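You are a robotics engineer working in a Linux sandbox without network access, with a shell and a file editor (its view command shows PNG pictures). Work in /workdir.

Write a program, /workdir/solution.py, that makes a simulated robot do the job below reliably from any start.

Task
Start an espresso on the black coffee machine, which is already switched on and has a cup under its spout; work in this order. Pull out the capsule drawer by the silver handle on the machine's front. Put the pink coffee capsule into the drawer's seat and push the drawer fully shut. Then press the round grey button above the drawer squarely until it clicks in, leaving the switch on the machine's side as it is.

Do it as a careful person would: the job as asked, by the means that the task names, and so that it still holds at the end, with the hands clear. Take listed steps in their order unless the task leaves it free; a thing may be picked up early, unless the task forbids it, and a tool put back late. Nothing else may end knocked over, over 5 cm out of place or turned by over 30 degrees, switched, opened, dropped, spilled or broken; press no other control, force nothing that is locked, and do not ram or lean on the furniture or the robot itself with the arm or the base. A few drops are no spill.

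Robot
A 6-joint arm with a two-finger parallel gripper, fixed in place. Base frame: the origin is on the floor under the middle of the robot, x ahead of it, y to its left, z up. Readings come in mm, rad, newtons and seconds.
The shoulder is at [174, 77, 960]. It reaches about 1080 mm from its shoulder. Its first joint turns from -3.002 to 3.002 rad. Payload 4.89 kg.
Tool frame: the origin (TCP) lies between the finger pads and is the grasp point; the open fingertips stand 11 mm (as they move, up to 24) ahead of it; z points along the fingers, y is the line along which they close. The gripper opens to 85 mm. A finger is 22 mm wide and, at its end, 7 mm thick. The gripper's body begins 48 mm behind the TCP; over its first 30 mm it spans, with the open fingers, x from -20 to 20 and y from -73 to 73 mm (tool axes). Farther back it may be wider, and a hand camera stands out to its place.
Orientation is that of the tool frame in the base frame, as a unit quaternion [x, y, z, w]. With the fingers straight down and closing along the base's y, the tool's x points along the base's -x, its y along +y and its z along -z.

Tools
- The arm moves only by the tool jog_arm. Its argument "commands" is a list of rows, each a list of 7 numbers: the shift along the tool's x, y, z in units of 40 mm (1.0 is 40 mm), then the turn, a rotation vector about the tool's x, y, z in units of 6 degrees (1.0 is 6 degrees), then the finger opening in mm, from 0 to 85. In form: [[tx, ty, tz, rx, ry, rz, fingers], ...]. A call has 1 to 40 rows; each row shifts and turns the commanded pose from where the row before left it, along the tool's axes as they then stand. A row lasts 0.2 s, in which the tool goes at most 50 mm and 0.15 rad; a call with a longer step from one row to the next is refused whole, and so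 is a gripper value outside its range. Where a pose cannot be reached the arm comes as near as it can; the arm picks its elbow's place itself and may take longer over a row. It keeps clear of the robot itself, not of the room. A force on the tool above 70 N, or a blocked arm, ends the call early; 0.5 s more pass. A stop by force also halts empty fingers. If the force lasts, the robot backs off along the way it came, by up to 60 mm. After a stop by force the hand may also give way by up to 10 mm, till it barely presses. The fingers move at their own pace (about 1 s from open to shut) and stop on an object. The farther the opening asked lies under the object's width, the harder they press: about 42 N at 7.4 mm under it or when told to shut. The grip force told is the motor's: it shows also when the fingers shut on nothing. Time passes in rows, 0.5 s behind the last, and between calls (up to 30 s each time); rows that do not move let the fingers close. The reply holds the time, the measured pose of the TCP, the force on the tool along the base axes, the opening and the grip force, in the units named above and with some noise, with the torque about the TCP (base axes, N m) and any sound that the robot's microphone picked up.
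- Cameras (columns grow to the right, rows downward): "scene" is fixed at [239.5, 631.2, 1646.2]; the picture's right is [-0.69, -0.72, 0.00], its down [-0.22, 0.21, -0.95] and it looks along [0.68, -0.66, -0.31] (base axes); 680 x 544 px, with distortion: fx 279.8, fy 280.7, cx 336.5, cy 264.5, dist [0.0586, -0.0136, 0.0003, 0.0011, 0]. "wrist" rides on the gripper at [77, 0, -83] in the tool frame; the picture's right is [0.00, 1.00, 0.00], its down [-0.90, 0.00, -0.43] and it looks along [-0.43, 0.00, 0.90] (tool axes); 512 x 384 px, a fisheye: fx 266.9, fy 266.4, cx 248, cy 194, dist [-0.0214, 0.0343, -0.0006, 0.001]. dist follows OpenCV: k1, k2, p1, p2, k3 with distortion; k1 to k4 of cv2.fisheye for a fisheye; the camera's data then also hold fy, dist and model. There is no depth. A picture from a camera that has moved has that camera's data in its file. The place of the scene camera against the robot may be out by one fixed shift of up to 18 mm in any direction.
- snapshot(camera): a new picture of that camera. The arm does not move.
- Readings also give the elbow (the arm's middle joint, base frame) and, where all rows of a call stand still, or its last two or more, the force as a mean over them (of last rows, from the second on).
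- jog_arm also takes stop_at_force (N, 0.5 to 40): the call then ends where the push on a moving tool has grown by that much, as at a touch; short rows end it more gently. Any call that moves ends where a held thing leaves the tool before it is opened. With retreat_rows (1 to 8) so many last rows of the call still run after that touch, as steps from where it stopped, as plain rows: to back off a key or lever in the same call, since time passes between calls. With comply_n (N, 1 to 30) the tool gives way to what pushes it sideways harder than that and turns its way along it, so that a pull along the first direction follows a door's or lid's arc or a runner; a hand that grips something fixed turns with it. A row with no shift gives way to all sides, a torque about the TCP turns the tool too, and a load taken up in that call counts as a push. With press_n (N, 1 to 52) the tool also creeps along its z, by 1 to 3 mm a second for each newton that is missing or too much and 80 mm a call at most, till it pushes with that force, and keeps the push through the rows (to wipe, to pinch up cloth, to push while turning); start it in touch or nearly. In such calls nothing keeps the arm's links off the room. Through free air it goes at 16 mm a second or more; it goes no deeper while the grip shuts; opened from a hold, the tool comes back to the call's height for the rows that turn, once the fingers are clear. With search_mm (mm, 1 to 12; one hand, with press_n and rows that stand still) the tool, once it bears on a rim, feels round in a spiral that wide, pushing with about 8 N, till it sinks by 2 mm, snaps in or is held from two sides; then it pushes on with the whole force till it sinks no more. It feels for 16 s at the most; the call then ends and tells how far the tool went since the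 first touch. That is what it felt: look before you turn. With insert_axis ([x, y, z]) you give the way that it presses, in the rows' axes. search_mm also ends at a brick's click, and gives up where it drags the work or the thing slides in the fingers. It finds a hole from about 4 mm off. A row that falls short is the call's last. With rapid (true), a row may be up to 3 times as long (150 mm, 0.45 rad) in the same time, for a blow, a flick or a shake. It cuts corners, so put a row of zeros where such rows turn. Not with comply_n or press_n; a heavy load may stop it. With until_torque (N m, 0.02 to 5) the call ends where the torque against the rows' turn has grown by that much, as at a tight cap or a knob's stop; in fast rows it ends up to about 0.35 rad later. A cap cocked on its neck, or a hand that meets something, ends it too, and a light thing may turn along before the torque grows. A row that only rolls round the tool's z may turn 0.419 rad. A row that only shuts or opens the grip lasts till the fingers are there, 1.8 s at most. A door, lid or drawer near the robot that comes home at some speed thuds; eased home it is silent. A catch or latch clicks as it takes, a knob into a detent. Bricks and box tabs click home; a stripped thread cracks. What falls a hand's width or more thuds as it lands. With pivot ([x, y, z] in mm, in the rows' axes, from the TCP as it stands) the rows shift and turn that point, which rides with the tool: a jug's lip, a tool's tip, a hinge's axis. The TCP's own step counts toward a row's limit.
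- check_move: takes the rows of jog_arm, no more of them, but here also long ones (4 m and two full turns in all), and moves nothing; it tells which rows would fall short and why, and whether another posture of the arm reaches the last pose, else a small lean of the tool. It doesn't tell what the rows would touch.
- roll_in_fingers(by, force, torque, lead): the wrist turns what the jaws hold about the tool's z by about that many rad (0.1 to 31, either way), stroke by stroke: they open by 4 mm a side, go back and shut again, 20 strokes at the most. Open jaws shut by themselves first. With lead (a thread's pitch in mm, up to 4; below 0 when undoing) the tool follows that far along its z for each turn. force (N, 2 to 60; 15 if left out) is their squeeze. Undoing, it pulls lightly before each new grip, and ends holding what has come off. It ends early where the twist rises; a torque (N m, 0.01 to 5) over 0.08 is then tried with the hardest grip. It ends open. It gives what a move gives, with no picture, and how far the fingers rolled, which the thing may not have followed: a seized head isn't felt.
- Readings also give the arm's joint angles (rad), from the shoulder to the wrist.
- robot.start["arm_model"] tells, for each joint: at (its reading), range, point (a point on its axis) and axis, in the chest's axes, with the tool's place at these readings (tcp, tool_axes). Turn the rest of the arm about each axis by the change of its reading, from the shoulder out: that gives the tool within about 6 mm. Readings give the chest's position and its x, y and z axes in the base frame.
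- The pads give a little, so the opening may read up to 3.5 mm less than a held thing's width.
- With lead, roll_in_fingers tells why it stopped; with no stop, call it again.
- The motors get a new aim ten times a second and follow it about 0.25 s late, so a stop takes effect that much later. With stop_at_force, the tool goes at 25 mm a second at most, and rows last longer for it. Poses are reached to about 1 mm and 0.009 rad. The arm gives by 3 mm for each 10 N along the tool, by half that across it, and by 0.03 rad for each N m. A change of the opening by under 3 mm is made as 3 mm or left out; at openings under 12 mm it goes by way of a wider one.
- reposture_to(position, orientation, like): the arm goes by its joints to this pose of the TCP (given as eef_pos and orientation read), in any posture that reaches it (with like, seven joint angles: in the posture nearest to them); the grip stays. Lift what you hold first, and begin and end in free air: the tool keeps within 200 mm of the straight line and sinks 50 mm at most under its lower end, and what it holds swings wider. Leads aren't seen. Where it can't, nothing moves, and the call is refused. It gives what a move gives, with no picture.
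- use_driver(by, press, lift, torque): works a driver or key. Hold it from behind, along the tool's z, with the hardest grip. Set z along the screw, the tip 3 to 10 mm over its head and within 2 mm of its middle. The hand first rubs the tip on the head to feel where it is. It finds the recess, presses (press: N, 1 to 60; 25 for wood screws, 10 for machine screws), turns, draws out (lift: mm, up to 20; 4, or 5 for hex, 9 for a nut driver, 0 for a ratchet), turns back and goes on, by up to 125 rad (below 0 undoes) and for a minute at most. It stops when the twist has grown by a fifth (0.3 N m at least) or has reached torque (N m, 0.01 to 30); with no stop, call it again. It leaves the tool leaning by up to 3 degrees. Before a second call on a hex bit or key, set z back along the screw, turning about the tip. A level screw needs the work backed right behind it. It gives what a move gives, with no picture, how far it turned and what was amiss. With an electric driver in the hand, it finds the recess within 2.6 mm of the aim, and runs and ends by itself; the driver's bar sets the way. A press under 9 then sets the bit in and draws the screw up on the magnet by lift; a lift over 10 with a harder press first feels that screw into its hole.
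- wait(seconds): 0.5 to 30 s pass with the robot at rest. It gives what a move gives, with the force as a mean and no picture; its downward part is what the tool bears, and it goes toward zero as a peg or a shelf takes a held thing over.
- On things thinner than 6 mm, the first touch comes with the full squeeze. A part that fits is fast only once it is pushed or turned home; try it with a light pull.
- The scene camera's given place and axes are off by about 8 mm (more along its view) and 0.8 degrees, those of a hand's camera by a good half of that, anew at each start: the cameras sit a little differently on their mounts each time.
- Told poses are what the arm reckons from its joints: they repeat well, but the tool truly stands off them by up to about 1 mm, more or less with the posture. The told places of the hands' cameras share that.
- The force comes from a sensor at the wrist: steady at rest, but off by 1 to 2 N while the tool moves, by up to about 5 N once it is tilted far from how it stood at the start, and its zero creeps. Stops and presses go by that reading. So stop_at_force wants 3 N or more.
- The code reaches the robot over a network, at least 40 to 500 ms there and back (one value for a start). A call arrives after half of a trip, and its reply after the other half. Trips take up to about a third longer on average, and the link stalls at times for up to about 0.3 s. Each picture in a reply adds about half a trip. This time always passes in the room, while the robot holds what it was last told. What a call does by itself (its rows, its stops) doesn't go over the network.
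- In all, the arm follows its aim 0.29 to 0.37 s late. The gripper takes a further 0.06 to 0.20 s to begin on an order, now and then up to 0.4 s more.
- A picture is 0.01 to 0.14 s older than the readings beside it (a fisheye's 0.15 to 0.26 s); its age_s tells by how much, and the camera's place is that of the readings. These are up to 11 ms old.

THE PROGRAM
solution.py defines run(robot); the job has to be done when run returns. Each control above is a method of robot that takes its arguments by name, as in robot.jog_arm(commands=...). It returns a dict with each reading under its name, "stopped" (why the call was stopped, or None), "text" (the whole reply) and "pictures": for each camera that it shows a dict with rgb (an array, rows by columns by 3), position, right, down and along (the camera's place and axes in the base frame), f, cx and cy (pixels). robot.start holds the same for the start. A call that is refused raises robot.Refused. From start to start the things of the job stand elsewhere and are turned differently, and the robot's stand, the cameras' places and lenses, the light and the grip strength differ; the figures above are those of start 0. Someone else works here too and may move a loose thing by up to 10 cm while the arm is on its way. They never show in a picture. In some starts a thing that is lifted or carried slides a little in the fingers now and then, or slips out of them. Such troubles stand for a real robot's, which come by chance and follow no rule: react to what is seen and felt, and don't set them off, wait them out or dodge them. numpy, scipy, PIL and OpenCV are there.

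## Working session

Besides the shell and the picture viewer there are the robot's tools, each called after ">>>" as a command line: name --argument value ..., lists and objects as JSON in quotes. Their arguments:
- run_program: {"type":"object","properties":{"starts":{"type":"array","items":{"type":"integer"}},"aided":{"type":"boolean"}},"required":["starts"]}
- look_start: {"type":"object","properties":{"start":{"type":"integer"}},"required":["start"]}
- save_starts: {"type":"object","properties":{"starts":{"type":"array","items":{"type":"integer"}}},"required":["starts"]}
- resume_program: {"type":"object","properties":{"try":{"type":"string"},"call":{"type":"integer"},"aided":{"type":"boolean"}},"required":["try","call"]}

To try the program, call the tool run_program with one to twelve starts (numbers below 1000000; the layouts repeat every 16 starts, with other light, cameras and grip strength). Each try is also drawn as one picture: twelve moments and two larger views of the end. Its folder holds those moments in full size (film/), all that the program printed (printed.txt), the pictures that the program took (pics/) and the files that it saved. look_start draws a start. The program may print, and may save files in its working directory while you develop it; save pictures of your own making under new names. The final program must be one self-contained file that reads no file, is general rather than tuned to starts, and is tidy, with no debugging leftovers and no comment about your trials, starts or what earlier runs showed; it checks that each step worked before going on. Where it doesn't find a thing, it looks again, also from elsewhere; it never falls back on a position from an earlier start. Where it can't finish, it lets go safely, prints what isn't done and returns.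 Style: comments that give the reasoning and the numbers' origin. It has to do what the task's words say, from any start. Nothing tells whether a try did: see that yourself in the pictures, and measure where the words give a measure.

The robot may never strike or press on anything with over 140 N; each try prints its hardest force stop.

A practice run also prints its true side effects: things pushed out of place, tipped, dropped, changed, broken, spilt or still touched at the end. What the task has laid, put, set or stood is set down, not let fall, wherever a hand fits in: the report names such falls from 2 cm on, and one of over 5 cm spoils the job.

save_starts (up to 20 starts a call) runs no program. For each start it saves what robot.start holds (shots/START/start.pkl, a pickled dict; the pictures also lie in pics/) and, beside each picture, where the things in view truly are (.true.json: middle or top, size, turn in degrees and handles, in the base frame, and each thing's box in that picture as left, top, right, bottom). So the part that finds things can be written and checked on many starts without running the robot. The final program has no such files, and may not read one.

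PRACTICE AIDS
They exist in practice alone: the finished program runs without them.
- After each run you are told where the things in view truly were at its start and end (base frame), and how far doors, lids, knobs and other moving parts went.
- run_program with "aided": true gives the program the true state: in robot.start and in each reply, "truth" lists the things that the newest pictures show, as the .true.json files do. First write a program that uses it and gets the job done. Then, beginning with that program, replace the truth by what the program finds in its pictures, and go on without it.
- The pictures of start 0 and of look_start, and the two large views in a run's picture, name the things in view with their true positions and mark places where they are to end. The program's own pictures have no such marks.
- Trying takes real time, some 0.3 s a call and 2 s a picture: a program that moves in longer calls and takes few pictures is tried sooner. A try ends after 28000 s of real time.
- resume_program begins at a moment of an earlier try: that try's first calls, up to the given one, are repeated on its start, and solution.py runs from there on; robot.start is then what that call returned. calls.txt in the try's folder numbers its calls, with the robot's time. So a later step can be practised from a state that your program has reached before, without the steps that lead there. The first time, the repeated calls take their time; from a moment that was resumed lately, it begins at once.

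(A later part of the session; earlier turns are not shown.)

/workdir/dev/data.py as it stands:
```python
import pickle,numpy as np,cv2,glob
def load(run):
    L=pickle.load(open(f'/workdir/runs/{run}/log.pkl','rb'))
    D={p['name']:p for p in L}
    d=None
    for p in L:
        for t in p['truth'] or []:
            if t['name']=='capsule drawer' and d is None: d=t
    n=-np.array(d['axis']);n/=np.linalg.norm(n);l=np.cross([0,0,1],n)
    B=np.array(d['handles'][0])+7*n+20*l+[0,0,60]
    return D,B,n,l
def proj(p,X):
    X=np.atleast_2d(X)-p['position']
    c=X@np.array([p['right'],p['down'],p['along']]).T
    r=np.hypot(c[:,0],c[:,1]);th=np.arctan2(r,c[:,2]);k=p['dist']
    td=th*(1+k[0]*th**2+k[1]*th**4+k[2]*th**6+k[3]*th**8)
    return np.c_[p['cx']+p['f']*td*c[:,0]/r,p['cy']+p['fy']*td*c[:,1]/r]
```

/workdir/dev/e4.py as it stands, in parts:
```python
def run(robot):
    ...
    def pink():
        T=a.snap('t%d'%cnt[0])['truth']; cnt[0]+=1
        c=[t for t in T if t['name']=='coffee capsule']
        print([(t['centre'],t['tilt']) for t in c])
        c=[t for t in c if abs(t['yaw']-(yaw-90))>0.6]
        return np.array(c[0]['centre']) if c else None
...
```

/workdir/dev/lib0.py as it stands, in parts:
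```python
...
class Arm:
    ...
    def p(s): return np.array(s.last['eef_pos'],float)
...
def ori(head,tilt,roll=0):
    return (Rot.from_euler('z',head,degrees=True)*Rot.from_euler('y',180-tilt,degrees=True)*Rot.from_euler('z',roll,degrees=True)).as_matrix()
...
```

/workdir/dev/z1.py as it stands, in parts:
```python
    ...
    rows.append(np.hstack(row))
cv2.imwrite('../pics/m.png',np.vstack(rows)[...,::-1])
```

View /workdir/pics/m.png

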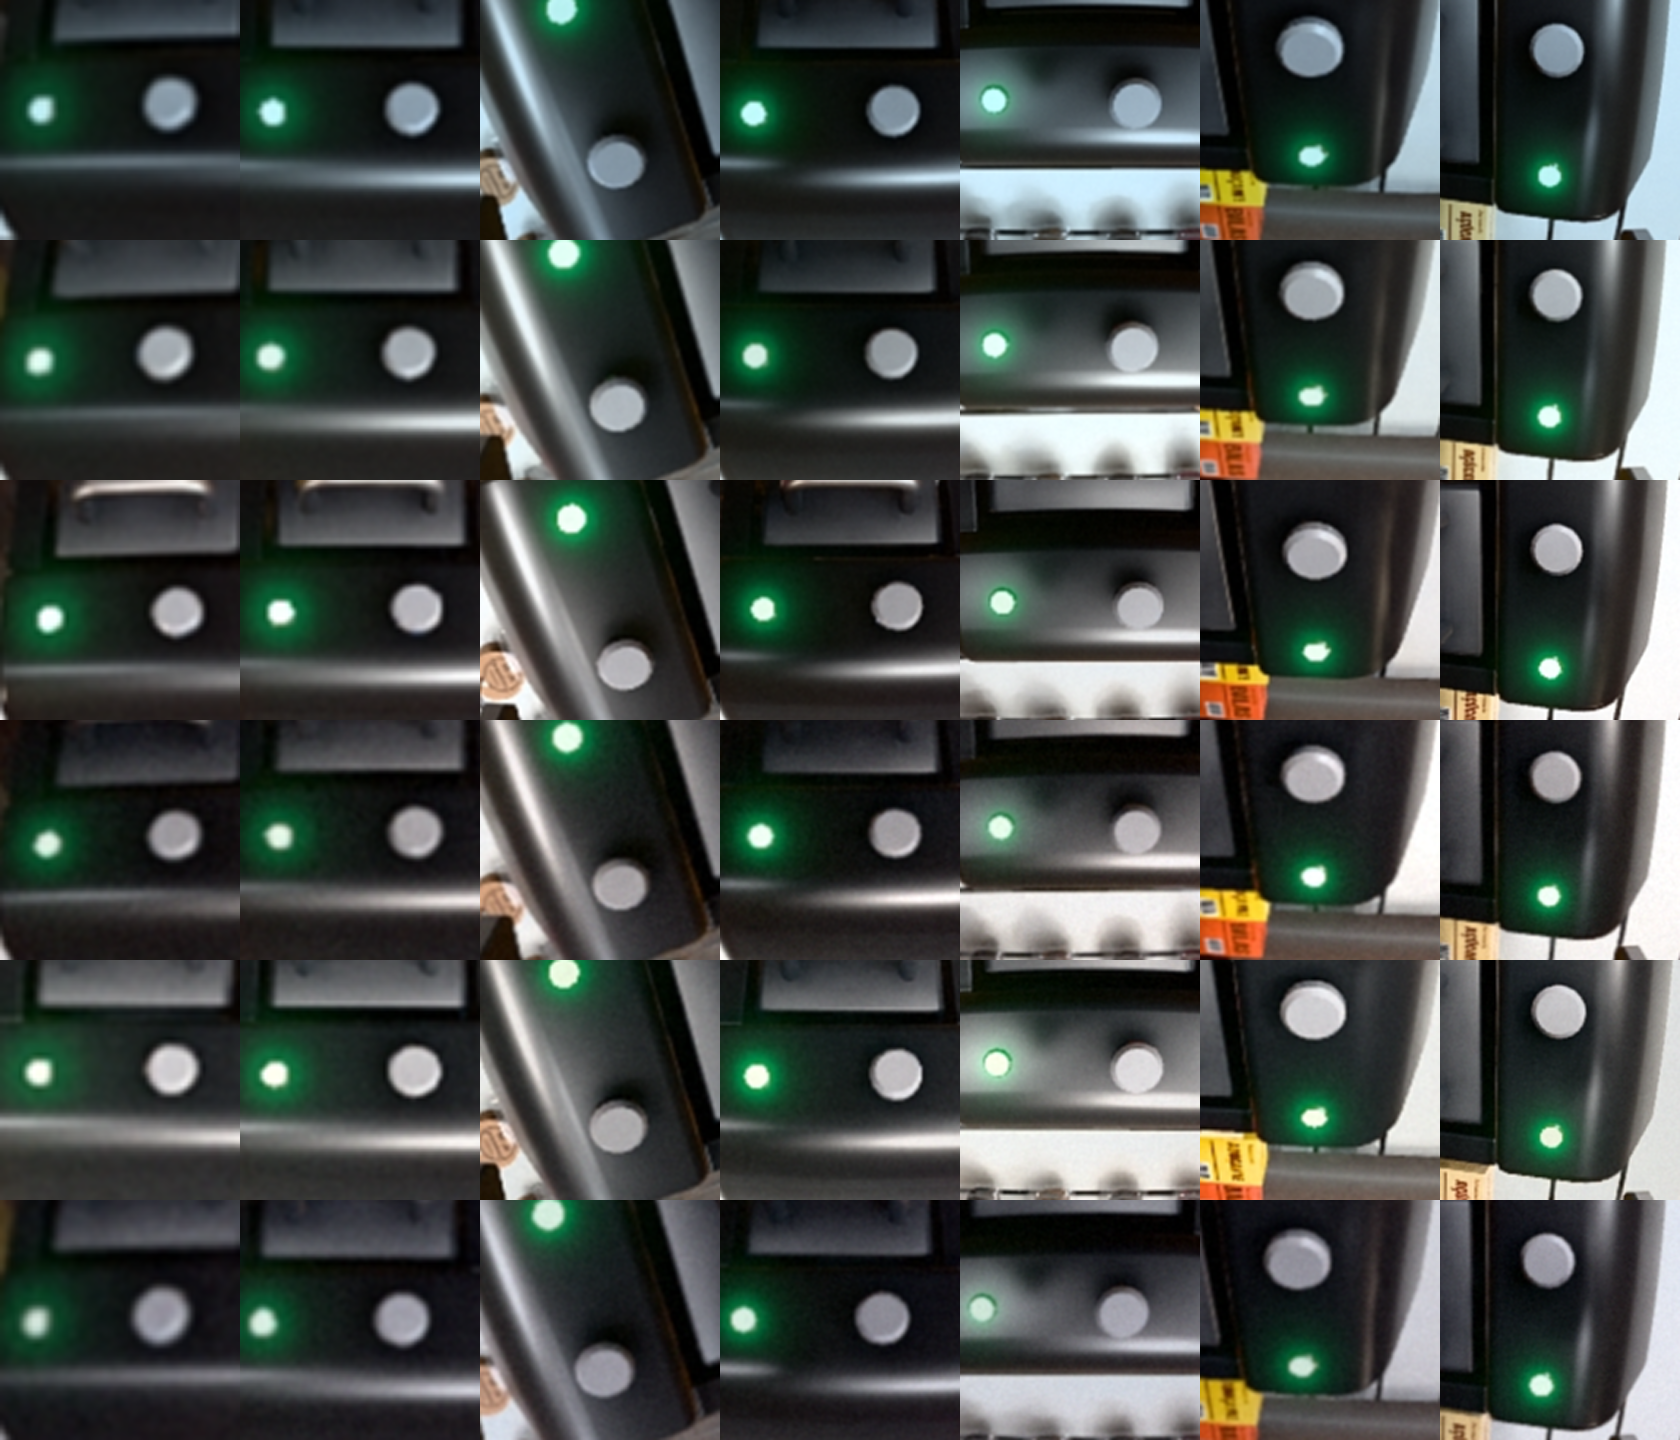

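```bash
cd /workdir/dev; cat > vis.py <<'E'
import numpy as np, cv2
from scipy.optimize import least_squares
from scipy.spatial.transform import Rotation as Rot
UP=np.array([0,0,1.])
def unit(v):
    v=np.asarray(v,float); return v/np.linalg.norm(v,axis=-1,keepdims=True)
class View:
    def __init__(s,p):
        s.rgb=np.asarray(p['rgb'],np.float32); s.p=p
        s.pos=np.array(p['position'],float)
        s.axes=Rot.from_matrix(np.column_stack([p['right'],p['down'],p['along']])).as_matrix()
        s.f=np.array([p['f'],p['fy']]); s.c=np.array([p['cx'],p['cy']]); s.k=np.array(p['dist'])[:4]
    def pose(s,m):
        return s.pos+s.axes@m[:3], s.axes@Rot.from_rotvec(m[3:]).as_matrix()
    def bend(s,t): return t*(1+np.polyval(np.r_[s.k[::-1],0],t*t))
    def project(s,X,m):
        o,A=s.pose(m); c=(np.atleast_2d(X)-o)@A
        r=np.maximum(np.hypot(c[:,0],c[:,1]),1e-9)
        return s.c+s.f*c[:,:2]*(s.bend(np.arctan2(r,c[:,2]))/r)[:,None]
    def rays(s,px,m):
        q=(np.atleast_2d(px)-s.c)/s.f; r=np.maximum(np.hypot(*q.T),1e-9)
        g=np.linspace(0,1.5,600); t=np.interp(r,s.bend(g),g)
        o,A=s.pose(m)
        return o,np.c_[q*(np.sin(t)/r)[:,None],np.cos(t)]@A.T

def round_spots(rgb):
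    red=cv2.GaussianBlur(rgb[...,0],(0,0),0.6)
    spots=[]
    a=np.linspace(0,2*np.pi,16,endpoint=False); ring=np.c_[np.cos(a),np.sin(a)]
    def sample(px):
        px=px.astype(np.float32)
        return cv2.remap(rgb,px[None,:,0],px[None,:,1],cv2.INTER_LINEAR)[0]
    for level in (45,70,95,120,150,185):
        n,lab,st,cen=cv2.connectedComponentsWithStats((red>level).astype(np.uint8))
        for (x,y,w,h,area),c in zip(st[1:],cen[1:]):
            if not(7<area<3000 and area>0.62*w*h and max(w,h)<1.7*min(w,h)): continue
            r=np.sqrt(area/np.pi)
            if any(np.hypot(*(c-s['px']))<r for s in spots): continue
            half=np.array([w,h])/2
            inner=np.median(sample(c+0.4*half*ring),0); around=sample(c+(1.25*half+1.5)*ring)
            outer=np.median(around,0)
            if inner[0]<60 or np.percentile(around[:,0],85)>0.7*inner[0] or outer[0]>0.55*inner[0]: continue
            k=int(1.3*max(half)+3); c0=np.round(c)
            patch=cv2.resize(cv2.getRectSubPix(red,(2*k+1,2*k+1),tuple(c0)),None,fx=4,fy=4,interpolation=cv2.INTER_LINEAR)
            _,lab2,st2,cen2=cv2.connectedComponentsWithStats((patch>(inner[0]+outer[0])/2).astype(np.uint8))
            i=lab2[4*k+2,4*k+2]
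            if i==0 or max(st2[i,2:4])>=len(patch)-2: continue
            green=np.percentile((around[:,1]-around[:,0])/(around[:,1]+around[:,0]+20),15)
            spots.append(dict(px=c0-k+(cen2[i]+0.5)/4-0.5,r=np.sqrt(st2[i,4]/np.pi)/4,inner=inner,outer=outer,green=green))
    return spots
def pairs(v):
    S=round_spots(v.rgb); out=[]
    for L in S:
        if L['green']<0.15 or L['inner'][1]<140: continue
        for b in S:
            if b is L or b['green']>0.12 or np.ptp(b['inner'])>0.3*b['inner'].max(): continue
            d=np.hypot(*(b['px']-L['px']))
            _,(rl,rb)=v.rays([L['px'],b['px']],np.zeros(6))
            side=unit(np.cross(UP,rl+rb))
            if 3<d/b['r']<7.5 and 1.3<b['r']/L['r']<3.5 and unit(rb-rl)@side>0.85: out.append((L,b))
    return out
E
cat > z2.py <<'E'
from data import *
from vis import *
import time
np.set_printoptions(precision=2,suppress=True,linewidth=200)
runs=[f'006_start{s}' for s in (1,2,3,5,7,11)]
for r in runs:
    D,B,n,l=load(r);obs=[]
    for nm in ('s0g','s1','m0','mB','mA','mC','mE','mD','m4','d0','end'):
        v=View(D[nm]);t=time.time();P=pairs(v)
        print(nm,len(P),[(round(b['r']/L['r'],1),round(np.hypot(*(b['px']-L['px']))/b['r'],1),round(float(L['green']),2)) for L,b in P],end='; ') if r==runs[0] or len(P)!=1 else 0
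        if len(P)==1 and nm not in('mC',): obs.append((v,np.array([P[0][1]['px'],P[0][0]['px']])))
    def res(x):
        X=x[:6].reshape(2,3)
        return np.r_[np.concatenate([(v.project(X,x[6:])-px).ravel() for v,px in obs]),x[6:9]/4*.3,x[9:]/.007*.3]
    f=least_squares(res,np.r_[B,B-60*l,np.zeros(6)],x_scale=np.r_[np.ones(9),np.ones(3)*.005])
    A=np.array([n,l,UP])
    print('\n',r,A@(f.x[:3]-B),A@(f.x[3:6]-B),f.x[6:9],np.degrees(f.x[9:]),f.fun[:-6].std(),time.time()-t)
E
python3 z2.py
```

```text
s0g 1 [(np.float64(2.1), np.float64(5.1), 0.58)]; s1 1 [(np.float64(2.0), np.float64(5.5), 0.57)]; m0 1 [(np.float64(2.0), np.float64(5.5), 0.68)]; mB 1 [(np.float64(1.7), np.float64(6.3), 0.61)]; mA 1 [(np.float64(2.1), np.float64(5.6), 0.79)]; mC 0 []; mE 1 [(np.float64(2.7), np.float64(3.5), 0.75)]; mD 1 [(np.float64(2.3), np.float64(4.9), 0.71)]; m4 1 [(np.float64(2.8), np.float64(4.2), 0.75)]; d0 1 [(np.float64(2.1), np.float64(5.6), 0.79)]; end 1 [(np.float64(2.4), np.float64(4.7), 0.44)]; 
 006_start1 [ 1.67  0.06 -0.17] [  7.97 -60.14  -1.61] [1.82 4.19 5.4 ] [-0.11  0.12  0.27] 0.6650801945685323 0.11211895942687988
mC 0 []; d0 0 []; 
 006_start2 [ 2.12  0.54 -0.09] [  8.6  -60.05  -0.99] [ 0.    3.53 -1.31] [0.07 0.73 0.17] 0.17609020341870749 0.0662996768951416
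mB 0 []; mC 0 []; 
 006_start3 [ 2.58  0.96 -0.55] [  8.56 -59.6   -1.39] [ 0.71 -3.24 -4.45] [0.14 0.02 0.3 ] 0.17178091662488562 0.07618165016174316
mC 0 []; 
 006_start5 [1.82 0.52 0.29] [  8.36 -59.86  -1.09] [ 1.75  3.87 -3.33] [ 0.15 -0.01  0.35] 0.5025905425502262 0.07967662811279297
s0g 0 []; mB 0 []; mC 0 []; m4 0 []; end 0 []; 
 006_start7 [ 2.63  0.78 -0.59] [  8.61 -59.79  -1.12] [1.53 1.68 3.76] [-0.32  0.12 -0.34] 0.10906053471618948 0.0569002628326416
mC 0 []; m4 0 []; end 0 []; 
 006_start11 [ 1.81 -0.69 -0.5 ] [  8.32 -61.48  -1.42] [6.67 1.15 3.42] [ 0.09 -0.16 -0.18] 0.2414618504621712 0.06360960006713867
```

```bash
cd /workdir/dev; cat >> data.py <<'E'
def calib(D,B,l,names=('s0g','s1','m0','mB','mA','mE','mD','d0','m1','m2','m3')):
    from vis import View,pairs,least_squares
    obs=[]
    for nm in names:
        if nm not in D: continue
        v=View(D[nm]);P=pairs(v)
        if len(P)==1: obs.append((v,np.array([P[0][1]['px'],P[0][0]['px']])))
    n=np.cross(l,[0,0,1]);X=np.array([B+2.1*n,B+8.4*n-60*l-[0,0,1.0]])
    def res(x): return np.r_[np.concatenate([(v.project(X,x)-px).ravel() for v,px in obs]),x[:3]/4*.3,x[3:]/.007*.3]
    return least_squares(res,np.zeros(6),x_scale=np.r_[np.ones(3),np.ones(3)*.005]).x
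E
cat > z3.py <<'E'
from data import *
from vis import *
D,B,n,l=load('006_start3');m=calib(D,B,l)
ims=[]
for nm in ('t0','t1','t4','mA'):
    im=(255*(D[nm]['rgb']/255.)**.5).astype(np.uint8);im=cv2.resize(im,None,fx=1.6,fy=1.6,interpolation=cv2.INTER_CUBIC)
    for x in range(0,512,50): cv2.putText(im,str(x),(int(x*1.6),12),0,0.4,(0,255,0),1);cv2.line(im,(int(x*1.6),14),(int(x*1.6),22),(0,255,0))
    for y in range(50,384,50): cv2.putText(im,str(y),(0,int(y*1.6)),0,0.4,(0,255,0),1);cv2.line(im,(26,int(y*1.6)),(34,int(y*1.6)),(0,255,0))
    ims.append(im)
cv2.imwrite('../pics/m.png',np.vstack([np.hstack(ims[:2]),np.hstack(ims[2:])])[...,::-1])
print(B,[t['centre'] for t in D['t0']['truth'] if t['name']=='coffee capsule'])
print(set(t['name'] for p in D.values() for t in p['truth']))
E
python3 z3.py
```

```text
[ 733.  -55. 1185.] [[770.0, -322.0, 1040.0], [758.0, -250.0, 1040.0], [818.0, -250.0, 1040.0], [876.0, -270.0, 1040.0]]
{'pack of shoelaces', 'coffee capsule', 'water tank', 'sugar box', 'fitting room curtain', 'capsule drawer', 'sweets box', 'sweetener box', 'capsule seat', 'espresso cup', 'brew button', 'coffee machine switch', 'roll of interfacing tape', 'pack of insoles'}
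```

View /workdir/pics/m.png

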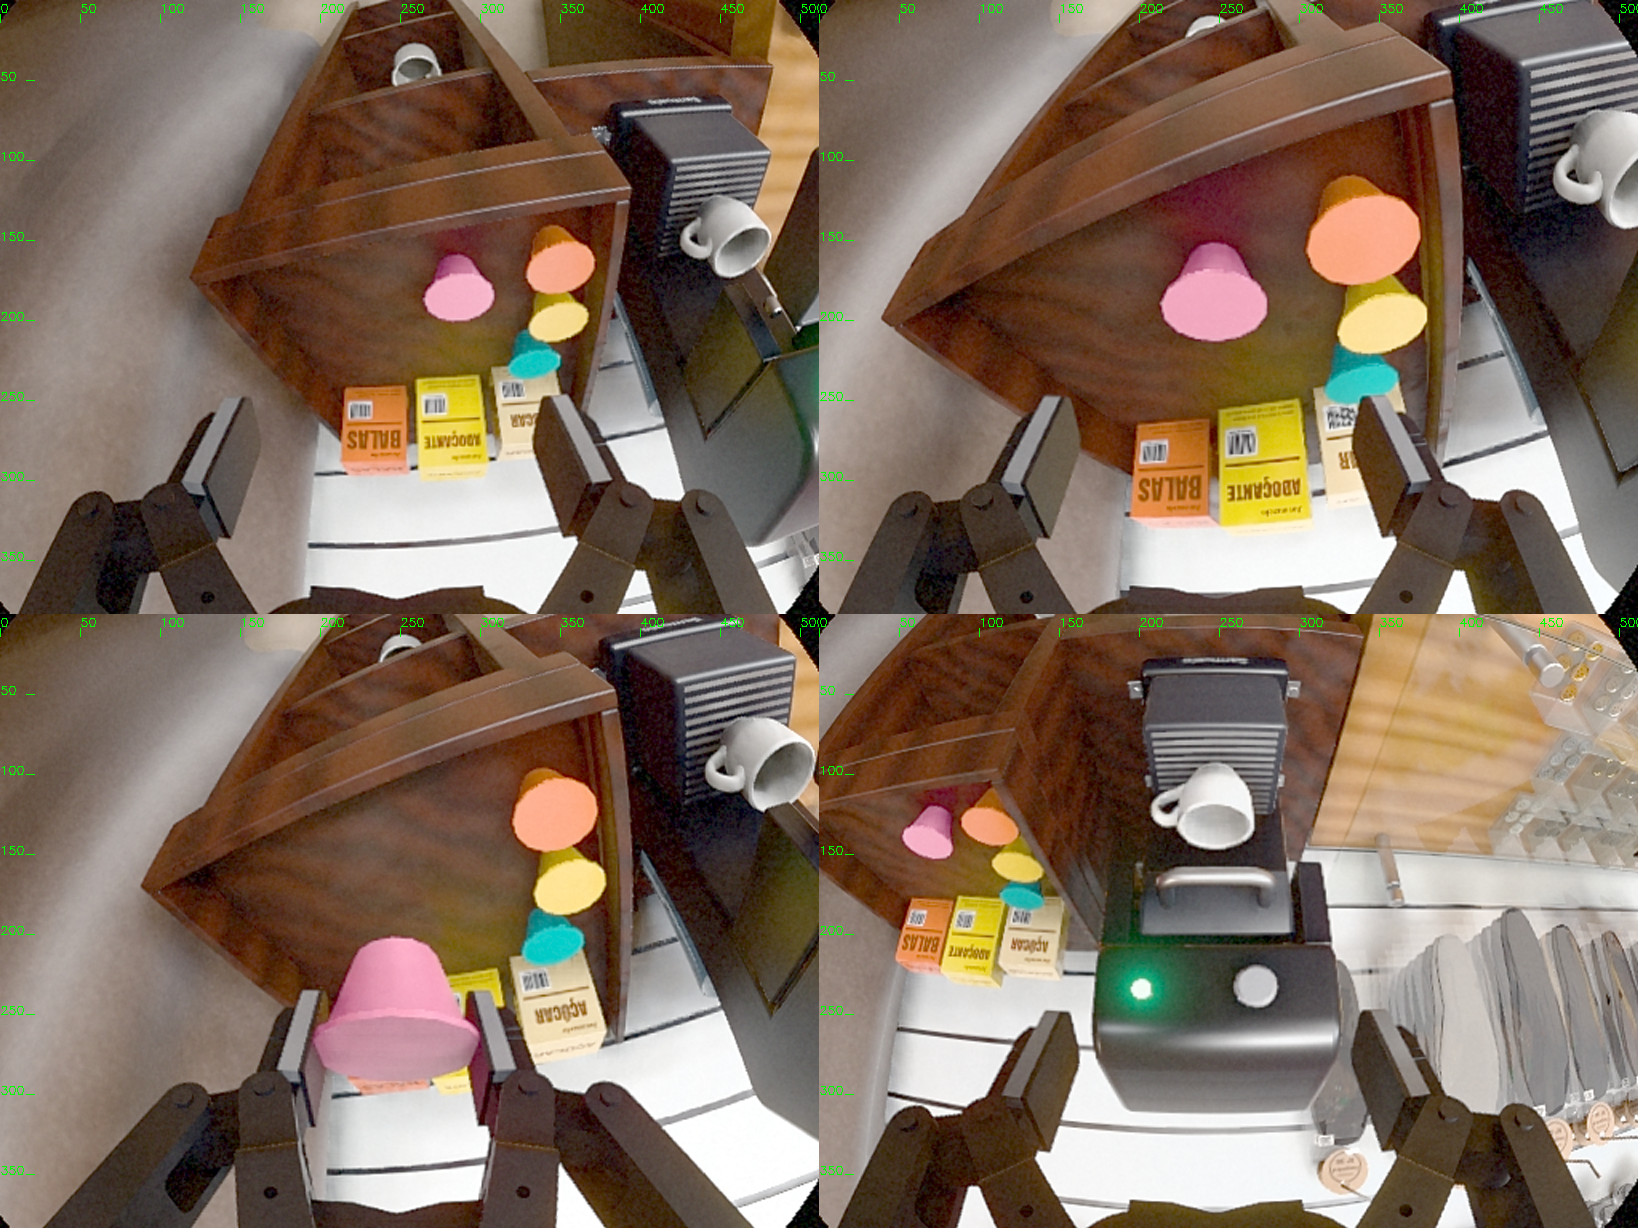

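```bash
cd /workdir/dev; cat > z4.py <<'E'
from data import *
from vis import *
np.set_printoptions(precision=1,suppress=True,linewidth=200)
D,B,n,l=load('006_start3');m=calib(D,B,l)
def tri(obs):
    A=np.zeros((3,3));b=np.zeros(3)
    for nm,px in obs:
        o,d=View(D[nm]).rays(np.array(px)/1.6,m);d=d[0];P=np.eye(3)-np.outer(d,d);A+=P;b+=P@o
    X=np.linalg.solve(A,b);print(X,X-B,[View(D[nm]).project(X,m)[0]*1.6-px for nm,px in obs])
tri([('t0',(630,187)),('t1',(631,72)),('t4',(613,74))])
tri([('t0',(190,274)),('t1',(64,317)),('t4',(142,271))])
tri([('t0',(618,202)),('t1',(613,102)),('t4',(599,99))])
tri([('t0',(603,150)),('t1',(580,28)),('t4',(574,42))])
# colours
for s in (1,2,3,5,7,11):
    D,B,n,l=load(f'006_start{s}');m=calib(D,B,l)
    for nm in ('t0','t1','c2','t9'):
        p=D[nm];v=View(p)
        cs=[t['centre'] for t in p['truth'] if t['name']=='coffee capsule']
        out=[]
        for c in cs[:2]:
            for off in ([0,0,16],[-14,5,-8]):
                u=v.project(np.array(c)+off,m)[0].astype(int)
                if 0<u[0]<510 and 0<u[1]<382: out.append(p['rgb'][u[1]-1:u[1]+2,u[0]-1:u[0]+2].mean((0,1)).astype(int).tolist())
        print(s,nm,out)
E
python3 z4.py
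```

```text
[ 693.1 -209.7 1063.5] [ -39.9 -154.7 -121.5] [array([0.3, 0. ]), array([-2.2, -1.4]), array([1.1, 1. ])]
[ 692.1 -489.4 1059.9] [ -40.9 -434.4 -125.1] [array([-0. ,  1.3]), array([ 0.2, -0.8]), array([-0.3, -0.6])]
[ 700.8 -218.3 1065.9] [ -32.2 -163.3 -119.1] [array([-0.7,  0.5]), array([-2.7,  1.1]), array([ 2.6, -1.6])]
[ 686.1 -213.9 1032.4] [ -46.9 -158.9 -152.6] [array([ 1.2, -0.5]), array([-5.3, -0.8]), array([2.4, 1.4])]
1 t0 [[202, 112, 153], [94, 26, 61], [213, 113, 82], [94, 41, 5]]
1 t1 [[185, 102, 140], [92, 26, 60], [199, 117, 100], [95, 40, 6]]
1 c2 [[147, 86, 114], [82, 19, 53], [194, 110, 91], [67, 27, 6]]
1 t9 [[200, 103, 150], [41, 1, 22], [190, 85, 12], [32, 12, 4]]
2 t0 [[203, 96, 128], [92, 19, 47], [250, 127, 96], [120, 47, 4]]
2 t1 [[197, 93, 125], [108, 31, 61], [239, 124, 97], [49, 10, 0]]
2 c2 [[42, 4, 5], [36, 3, 4], [72, 226, 213], [0, 59, 57]]
2 t9 [[214, 108, 134], [124, 42, 71], [199, 81, 19], [45, 15, 4]]
3 t0 [[237, 124, 155], [122, 37, 66], [241, 114, 79], [107, 40, 5]]
3 t1 [[229, 113, 144], [128, 38, 74], [251, 114, 72], [121, 46, 5]]
3 c2 [[186, 101, 117], [94, 18, 52], [241, 118, 85], [98, 33, 0]]
3 t9 [[246, 115, 153], [47, 28, 41], [218, 85, 19], [55, 20, 7]]
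5 t0 [[188, 81, 111], [109, 26, 61], [252, 119, 83], [117, 43, 7]]
5 t1 [[181, 75, 106], [117, 29, 61], [253, 112, 71], [63, 14, 2]]
5 c2 [[188, 111, 112], [129, 34, 70], [253, 210, 101], [147, 82, 7]]
5 t9 [[227, 112, 131], [108, 25, 53], [216, 83, 13], [45, 12, 3]]
7 t0 [[253, 152, 177], [143, 56, 78], [253, 134, 106], [107, 81, 74]]
7 t1 [[230, 116, 145], [100, 21, 50], [237, 114, 84], [54, 27, 21]]
7 c2 [[198, 105, 117], [71, 6, 32], [246, 199, 127], [242, 117, 83]]
7 t9 [[254, 142, 173], [91, 30, 50], [244, 94, 14], [54, 22, 11]]
11 t0 [[194, 83, 118], [76, 9, 40], [239, 111, 76], [58, 20, 10]]
11 t1 [[163, 68, 99], [72, 8, 37], [214, 93, 59], [47, 6, 0]]
11 c2 [[180, 86, 117], [98, 23, 55]]
11 t9 [[209, 94, 132], [43, 1, 19], [198, 74, 7], [37, 9, 5]]
```

```bash
cd /workdir/dev; cat >> vis.py <<'E'

def pink_blobs(rgb):
    r,g,b=cv2.split(cv2.GaussianBlur(rgb,(0,0),0.8))
    core=(r>70)&(g<0.72*r)&(b>g+0.05*r)&(b<0.95*r)&(b>0.4*r)
    core=cv2.morphologyEx(core.astype(np.uint8),cv2.MORPH_OPEN,np.ones((3,3),np.uint8))
    n,lab,st,_=cv2.connectedComponentsWithStats(core)
    out=[]
    for i in np.argsort(-st[1:,4])[:6]+1:
        if st[i,4]<40: break
        m=lab==i
        out.append(m)
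    return out
E
cat > z5.py <<'E'
from data import *
from vis import *
rows=[]
for s in (1,2,3,5,7,11):
    D,B,n,l=load(f'006_start{s}');m=calib(D,B,l);row=[]
    for nm in ('mA','t0','t1','t2','c2','t4','t6','t9'):
        p=D[nm];v=View(p)
        cs=[t['centre'] for t in p['truth'] if t['name']=='coffee capsule']
        u=v.project(np.array(cs[0]),m)[0];h=int(267*45/np.linalg.norm(cs[0]-v.pos))
        im=cv2.resize(cv2.getRectSubPix((255*(p['rgb']/255.)**.7).astype(np.uint8),(2*h,2*h),tuple(np.round(u))),(220,220),interpolation=cv2.INTER_CUBIC)
        for mk in pink_blobs(v.rgb):
            mk=cv2.resize(cv2.getRectSubPix(mk.astype(np.uint8)*255,(2*h,2*h),tuple(np.round(u))),(220,220))>127
            cv2.drawContours(im,cv2.findContours(mk.astype(np.uint8),cv2.RETR_LIST,cv2.CHAIN_APPROX_NONE)[0],-1,(0,255,0),1)
        row.append(im)
    rows.append(np.hstack(row))
cv2.imwrite('../pics/m.png',np.vstack(rows)[...,::-1])
E
python3 z5.py
```

```text
(no output)
```

View /workdir/pics/m.png

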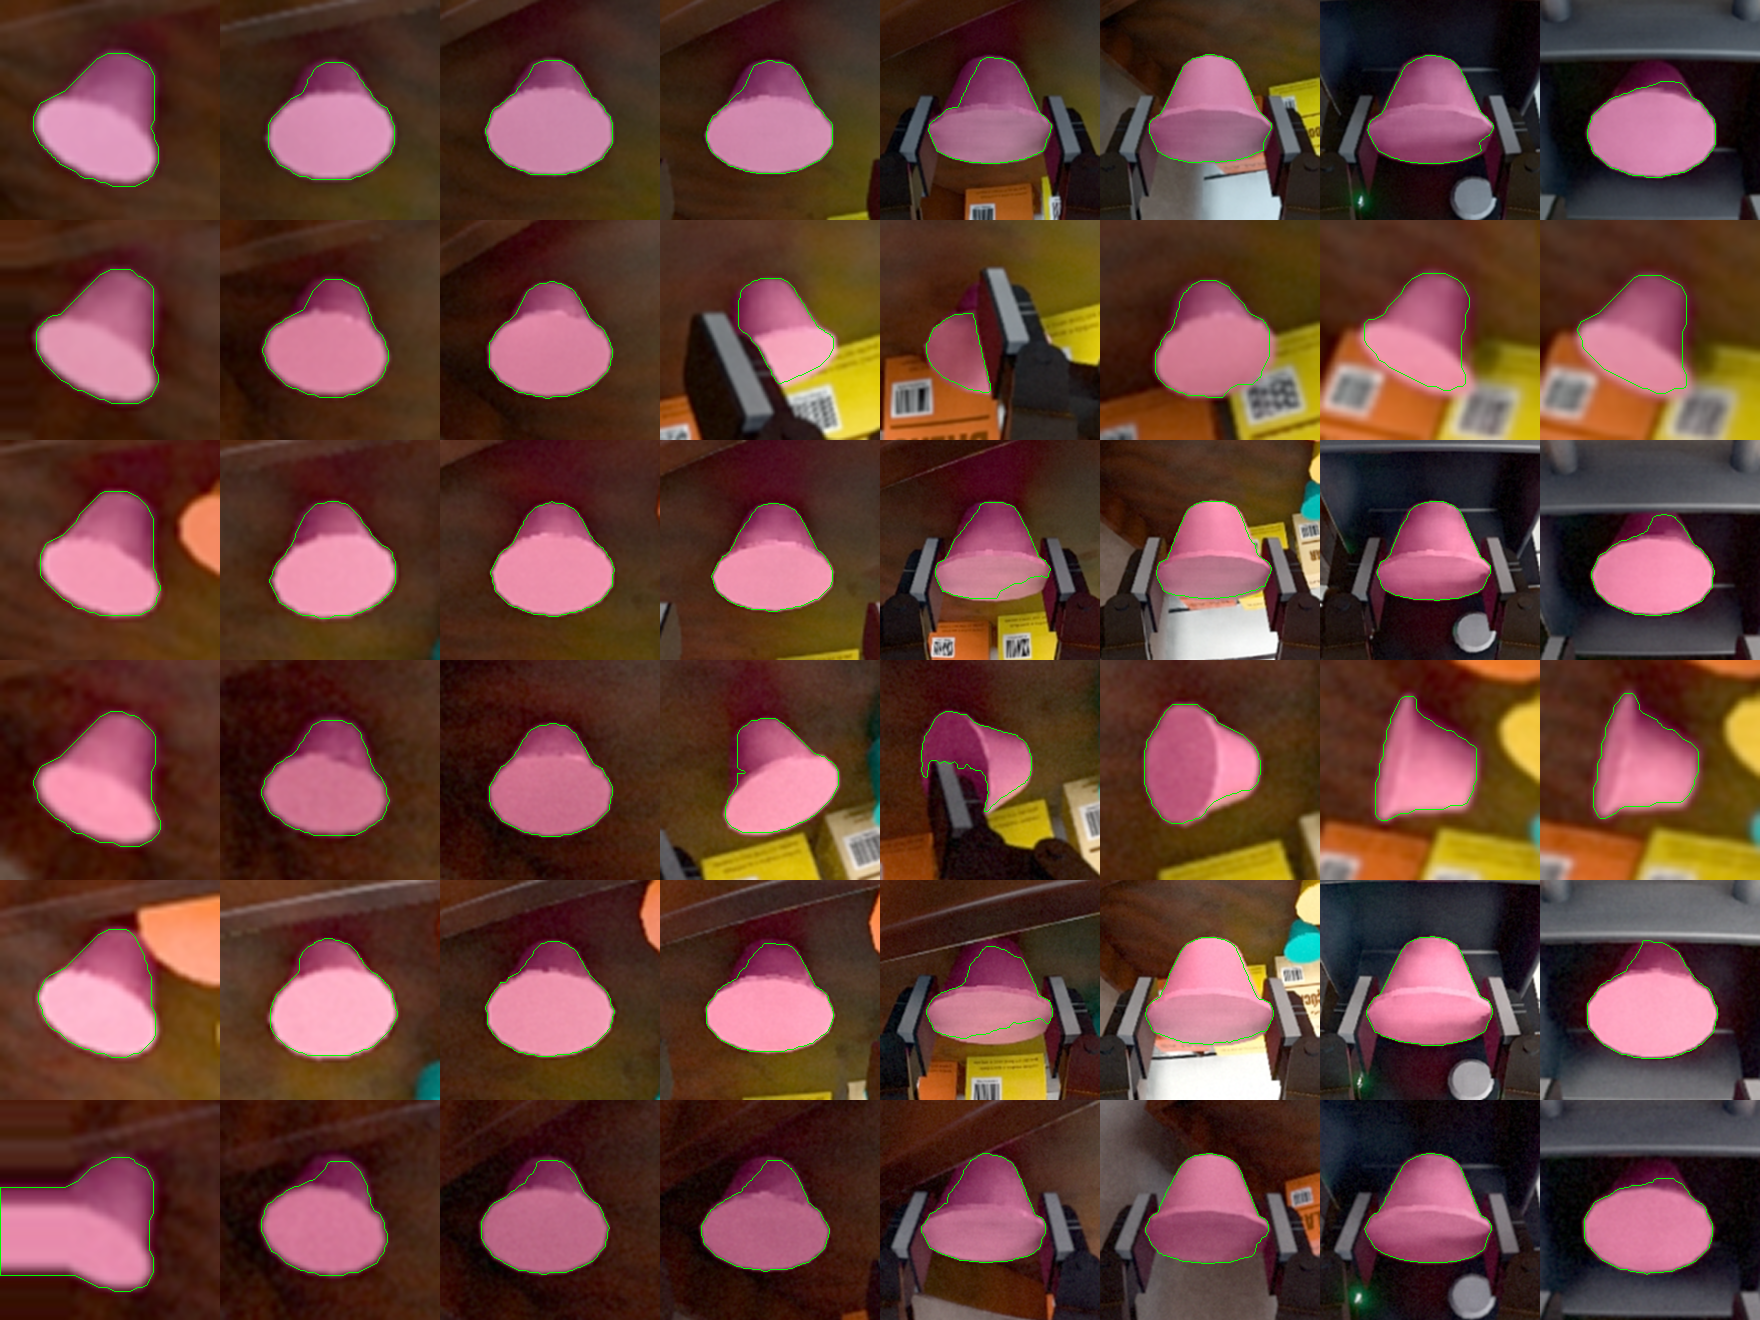

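```bash
cd /workdir/dev; cat >> vis.py <<'E'

def tangent_planes(v,mask,m,n=36):
    px=np.vstack(cv2.findContours(mask.astype(np.uint8),cv2.RETR_EXTERNAL,cv2.CHAIN_APPROX_NONE)[0])[:,0]
    o,d=v.rays(px,m); c=unit(d.mean(0))
    e1=unit(np.cross(c,[0.1,0.2,1])); e2=np.cross(c,e1)
    a=np.linspace(0,2*np.pi,n,endpoint=False); e=np.outer(np.cos(a),e1)+np.outer(np.sin(a),e2)
    h=((d/(d@c)[:,None])@e.T).max(0)
    return dict(o=o,c=c,N=unit(e-h[:,None]*c),size=h.mean())
def gaps(T,top,axis,prof=(22.4,12.5,31.,2.,0.5)):
    N=T['N']; ca=N@axis; sa=np.sqrt(np.maximum(1-ca**2,1e-9)); base=N@(top-T['o'])
    s=np.max([prof[0]*sa,prof[0]*sa-prof[3]*ca,prof[1]*sa-prof[2]*ca],0)
    return (base+s)/np.linalg.norm(top-T['o'])*267+prof[4]
E
cat > z6.py <<'E'
from data import *
from vis import *
np.set_printoptions(precision=2,suppress=True,linewidth=200)
obs=[]
for s in (1,2,3,5,7,11):
    D,B,n,l=load(f'006_start{s}');m=calib(D,B,l)
    for nm in ('m0','mA','d0','t0','t1','t2','c2','t3','t4','t5','t6','t9'):
        p=D[nm];v=View(p)
        cs=[t for t in p['truth'] if t['name']=='coffee capsule'][0]
        if cs['tilt']>3 or (s in(2,5) and nm in('t2','c2','t3')): continue
        top=np.array(cs['centre'])+[0,0,15.8]
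        u=v.project(top,m)[0].astype(int)
        if not(20<u[0]<490 and 20<u[1]<360): continue
        for mk in pink_blobs(v.rgb):
            if mk[u[1],u[0]]: obs.append((s,nm,tangent_planes(v,mk,m),top))
def res(x): return np.concatenate([gaps(T,top+[0,0,x[5]],UP,x[:5]) for s,nm,T,top in obs if nm!='t9'])
f=least_squares(res,[22.4,12.5,31,2,.5,0],loss='cauchy',f_scale=.7);print(f.x,np.median(abs(f.fun)))
prof=f.x[:5]
def soft(g): return np.where(g>0,np.sqrt(np.log1p(g*g)),-np.sqrt(2*(np.sqrt(1+g*g)-1)))
for s,nm,T,top in obs:
    g=least_squares(lambda x:soft(gaps(T,x,UP,prof)),T['o']+T['c']*22/T['size'])
    h=least_squares(lambda x:soft(gaps(T,np.r_[x,top[2]],UP,prof)),g.x[:2])
    print(s,nm,int(np.linalg.norm(top-T['o'])),(g.x-top).round(1),(h.x-top[:2]).round(1),round(np.sqrt(np.mean(g.fun**2)),2),end=' | ' if nm!='t9' else '\n')
E
python3 z6.py
```

```text
[23.11 11.59 31.01  2.    0.85 -1.54] 0.8810063443701566
1 m0 500 [ 2.7 -2.5 -2.2] [-0.2 -0.1] 0.26 | 1 mA 407 [-0.  -0.3 -0.2] [-0.2 -0.1] 0.25 | 1 d0 418 [ 3.6 -5.2 -3.6] [ 0.2 -0.9] 0.25 | 1 t0 280 [-0.5  0.1  0.5] [-0.  0.] 0.45 | 1 t1 184 [-1.5  0.7  0.7] [-0.9  0.4] 0.38 | 1 t2 144 [-0.8  0.7  0.1] [-0.7  0.6] 0.45 | 1 c2 108 [ 1.1 -0.3 -2.6] [-1.1  1.5] 0.96 | 1 t3 108 [-0.6  0.5 -1.4] [-2.   1.5] 0.89 | 1 t4 108 [-0.7  0.5 -2.1] [-2.8  1.9] 1.02 | 1 t5 108 [ 0.1  0.1 -2.1] [-2.5  0.3] 0.87 | 1 t6 109 [ 0.   0.6 -2.3] [-2.6  0.9] 0.83 | 1 t9 146 [-0.5  0.8  0.5] [0.1 0.8] 1.13
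2 m0 537 [-2.9  2.3  0.6] [-2.2  1.6] 0.16 | 2 d0 462 [ 0.3 -1.8 -2.1] [-1.7  1.2] 0.29 | 2 t0 302 [-0.9  0.9  0.7] [-0.2  0.5] 0.35 | 2 t1 189 [-1.8  1.3  2.3] [0.1 0.1] 0.24 | 2 t4 280 [ 3.1 -1.  -3.6] [-0.7  0.2] 0.59 | 2 t5 470 [ 38.9 -39.2 -29.2] [-4.6  4.2] 0.3 | 2 t6 451 [ 33.6 -37.8 -24.3] [-1.7  0.9] 0.32 | 2 t9 465 [ 27.7 -30.4 -21.3] [-2.3  0.7] 0.32
3 m0 496 [ 11.   -9.4 -11.3] [-4.3  1.5] 0.22 | 3 mA 397 [ 3.4 -4.8 -5.7] [-3.2  1.9] 0.22 | 3 d0 410 [ 2.8 -5.1 -5.4] [-2.6  0.6] 0.21 | 3 t0 293 [-0.7  0.4  0.6] [-0.1  0.4] 0.43 | 3 t1 192 [-1.8  1.9  1.8] [-0.1  1.1] 0.28 | 3 t2 152 [-0.   0.9  0.2] [0.3 0.8] 0.5 | 3 c2 117 [ 2.5 -0.  -2.5] [-0.   1.9] 1.14 | 3 t3 118 [ 0.6  0.5 -1.8] [-1.6  1.6] 0.78 | 3 t4 117 [ 1.6  0.5 -2.7] [-1.4  2.2] 0.84 | 3 t5 117 [ 0.3  1.6 -1.7] [-2.1  1.9] 0.91 | 3 t6 117 [ 0.6  1.8 -1.7] [-1.8  2.2] 0.89 | 3 t9 154 [0.2 1.1 0.7] [1.1 1.1] 0.99
5 m0 557 [ 1.2 -1.3 -1.9] [-1.5  1.3] 0.2 | 5 mA 469 [-2.9  4.   1.9] [-0.7  0.8] 0.25 | 5 d0 479 [-1.9  2.1  0.8] [-1.1  0.9] 0.33 | 5 t0 319 [-1.4  0.4  1.2] [-0.1 -0.2] 0.32 | 5 t1 192 [-1.8  1.4  1.9] [-0.1  0.4] 0.29 | 7 m0 475 [ 24.8   2.5 -18.9] [-4.8 -1.3] 0.39 | 7 mA 380 [ 15.1  -2.  -11.9] [-3.3 -0.9] 0.44 | 7 d0 392 [ 17.7  -3.  -14. ] [-1.4 -1.9] 0.47 | 7 t0 273 [-0.2  0.1 -0.9] [-0.8 -0.6] 0.43 | 7 t1 184 [-0.8 -0.   0.2] [-0.6  0.1] 0.55 | 7 t2 143 [-0.3 -0.2 -0.2] [-0.6 -0.3] 0.82 | 7 c2 108 [ 2.9  1.2 -3.5] [0.6 0.4] 1.4 | 7 t3 108 [-0.  -0.  -2.6] [-2.8 -1.2] 0.71 | 7 t4 108 [ 0.5  0.3 -1.9] [-1.5 -0.6] 0.5 | 7 t5 107 [-0.6 -0.4 -1.5] [-2.2 -1.5] 0.85 | 7 t6 108 [-0.9 -0.5 -1.2] [-2.3 -1.4] 0.79 | 7 t9 145 [-1.7 -0.7  1.7] [-0.5  0.6] 0.41
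11 m0 535 [  9.8 -10.6  -3.8] [ 4.7 -5.2] 0.61 | 11 t0 293 [-1.8  0.3  0.9] [-0.9 -0.3] 0.57 | 11 t1 186 [-2.3  0.1  0.5] [-1.8 -0.2] 0.54 | 11 t2 146 [-2.4  0.  -0.1] [-2.5  0.1] 0.76 | 11 c2 111 [-2.9  0.4 -1.3] [-4.   1.7] 0.98 | 11 t3 111 [-3.4  1.  -1. ] [-4.5  1.9] 1.08 | 11 t4 111 [-3.5  1.6 -0.9] [-4.4  2.4] 1.16 | 11 t5 112 [-2.7  0.7 -1.2] [-4.3  0.9] 0.91 | 11 t6 112 [-3.3  0.2 -1. ] [-4.7  0.5] 0.84 | 11 t9 148 [-3.6 -0.2  1.2] [-2.1 -0.3] 1.14
```

```bash
cd /workdir/dev; cat > probe.py <<'E'
def run(robot):
    a=Arm(robot)
    for p,t in (([700,-300,1200],25),([880,-540,1150],25),([880,-540,1150],35),([880,-540,1150],45)):
        r=robot.check_move(commands=a.rows(np.array(p,float),ori(-33,t),step=200,turn=1)); print({k:v for k,v in r.items() if k not in('truth',)})
E
cat lib0.py probe.py > ../solution.py
```

```text
(no output)
```

>>> run_program --starts '[0]' --aided true

```text
start 0: the program ran to its end; ended at 1 s after 4 calls; force stops 0; side effects: none; picture: runs/007_start0/film.png
truly, at the start (base frame, mm): capsule drawer middle [847.0, -175.0, 1118.0], slid to 0.0 (shut 0.0, open 110.0); coffee capsule middle [817.0, -456.0, 1040.0], turned -157.0 degrees; capsule seat top [854.0, -175.0, 1105.0], turned -90.0 degrees; brew button middle [787.0, -155.0, 1185.0], slid to -0.0 (shut 0.0, open 4.0)
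truly, at the end (base frame, mm): capsule drawer middle [847.0, -175.0, 1118.0], slid to 0.0 (shut 0.0, open 110.0); coffee capsule middle [817.0, -456.0, 1040.0], turned -157.0 degrees; capsule seat top [854.0, -175.0, 1105.0], turned -90.0 degrees; brew button middle [787.0, -155.0, 1185.0], slid to -0.0 (shut 0.0, open 4.0)
truly, parts that move: capsule drawer slides from 0 (shut) to 110 (open) mm: 0 at the start, 0 to 0 on the way, 0 at the end; brew button slides from 0 (shut) to 4 (open) mm: -0 at the start, -0 to -0 on the way, -0 at the end
{'stopped': None, 'text': 'every row is in reach', 'every row is in reach': '', 'pictures': {}}
{'stopped': None, 'text': 'would fall short: row 4 (row 4: joint 3 at its end (1 is at the shoulder); short by 73.0 mm and 0.087 rad; no clear posture reaches the last pose from here; it does with the tool turned by [-0.279, -0.436, 0.0] rad about the base axes)', 'would fall short': 'row 4 (row 4: joint 3 at its end (1 is at the shoulder); short by 73.0 mm and 0.087 rad; no clear posture reaches the last pose from here; it does with the tool turned by [-0.279, -0.436, 0.0] rad about the base axes)', 'pictures': {}}
{'stopped': None, 'text': 'every row is in reach', 'every row is in reach': '', 'pictures': {}}
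{'stopped': None, 'text': 'every row is in reach', 'every row is in reach': '', 'pictures': {}}
```

```bash
cd /workdir; python3 -c "
from PIL import Image
import glob
f=sorted(glob.glob('runs/006_start3/film/*.png'));print(f,Image.open(f[0]).size)
ims=[Image.open(f[i]) for i in (4,6,7,10)]
w,h=ims[0].size
o=Image.new('RGB',(2*w,2*h))
for i,m in enumerate(ims):o.paste(m,((i%2)*w,(i//2)*h))
o.thumbnail((1500,1500));o.save('pics/m.png')"
```

```text
['runs/006_start3/film/00_0s.png', 'runs/006_start3/film/01_20s.png', 'runs/006_start3/film/02_36s.png', 'runs/006_start3/film/03_41s.png', 'runs/006_start3/film/04_54s.png', 'runs/006_start3/film/05_65s.png', 'runs/006_start3/film/06_76s.png', 'runs/006_start3/film/07_88s.png', 'runs/006_start3/film/08_100s.png', 'runs/006_start3/film/09_106s.png', 'runs/006_start3/film/10_119s.png', 'runs/006_start3/film/11_133s.png'] (640, 400)
```

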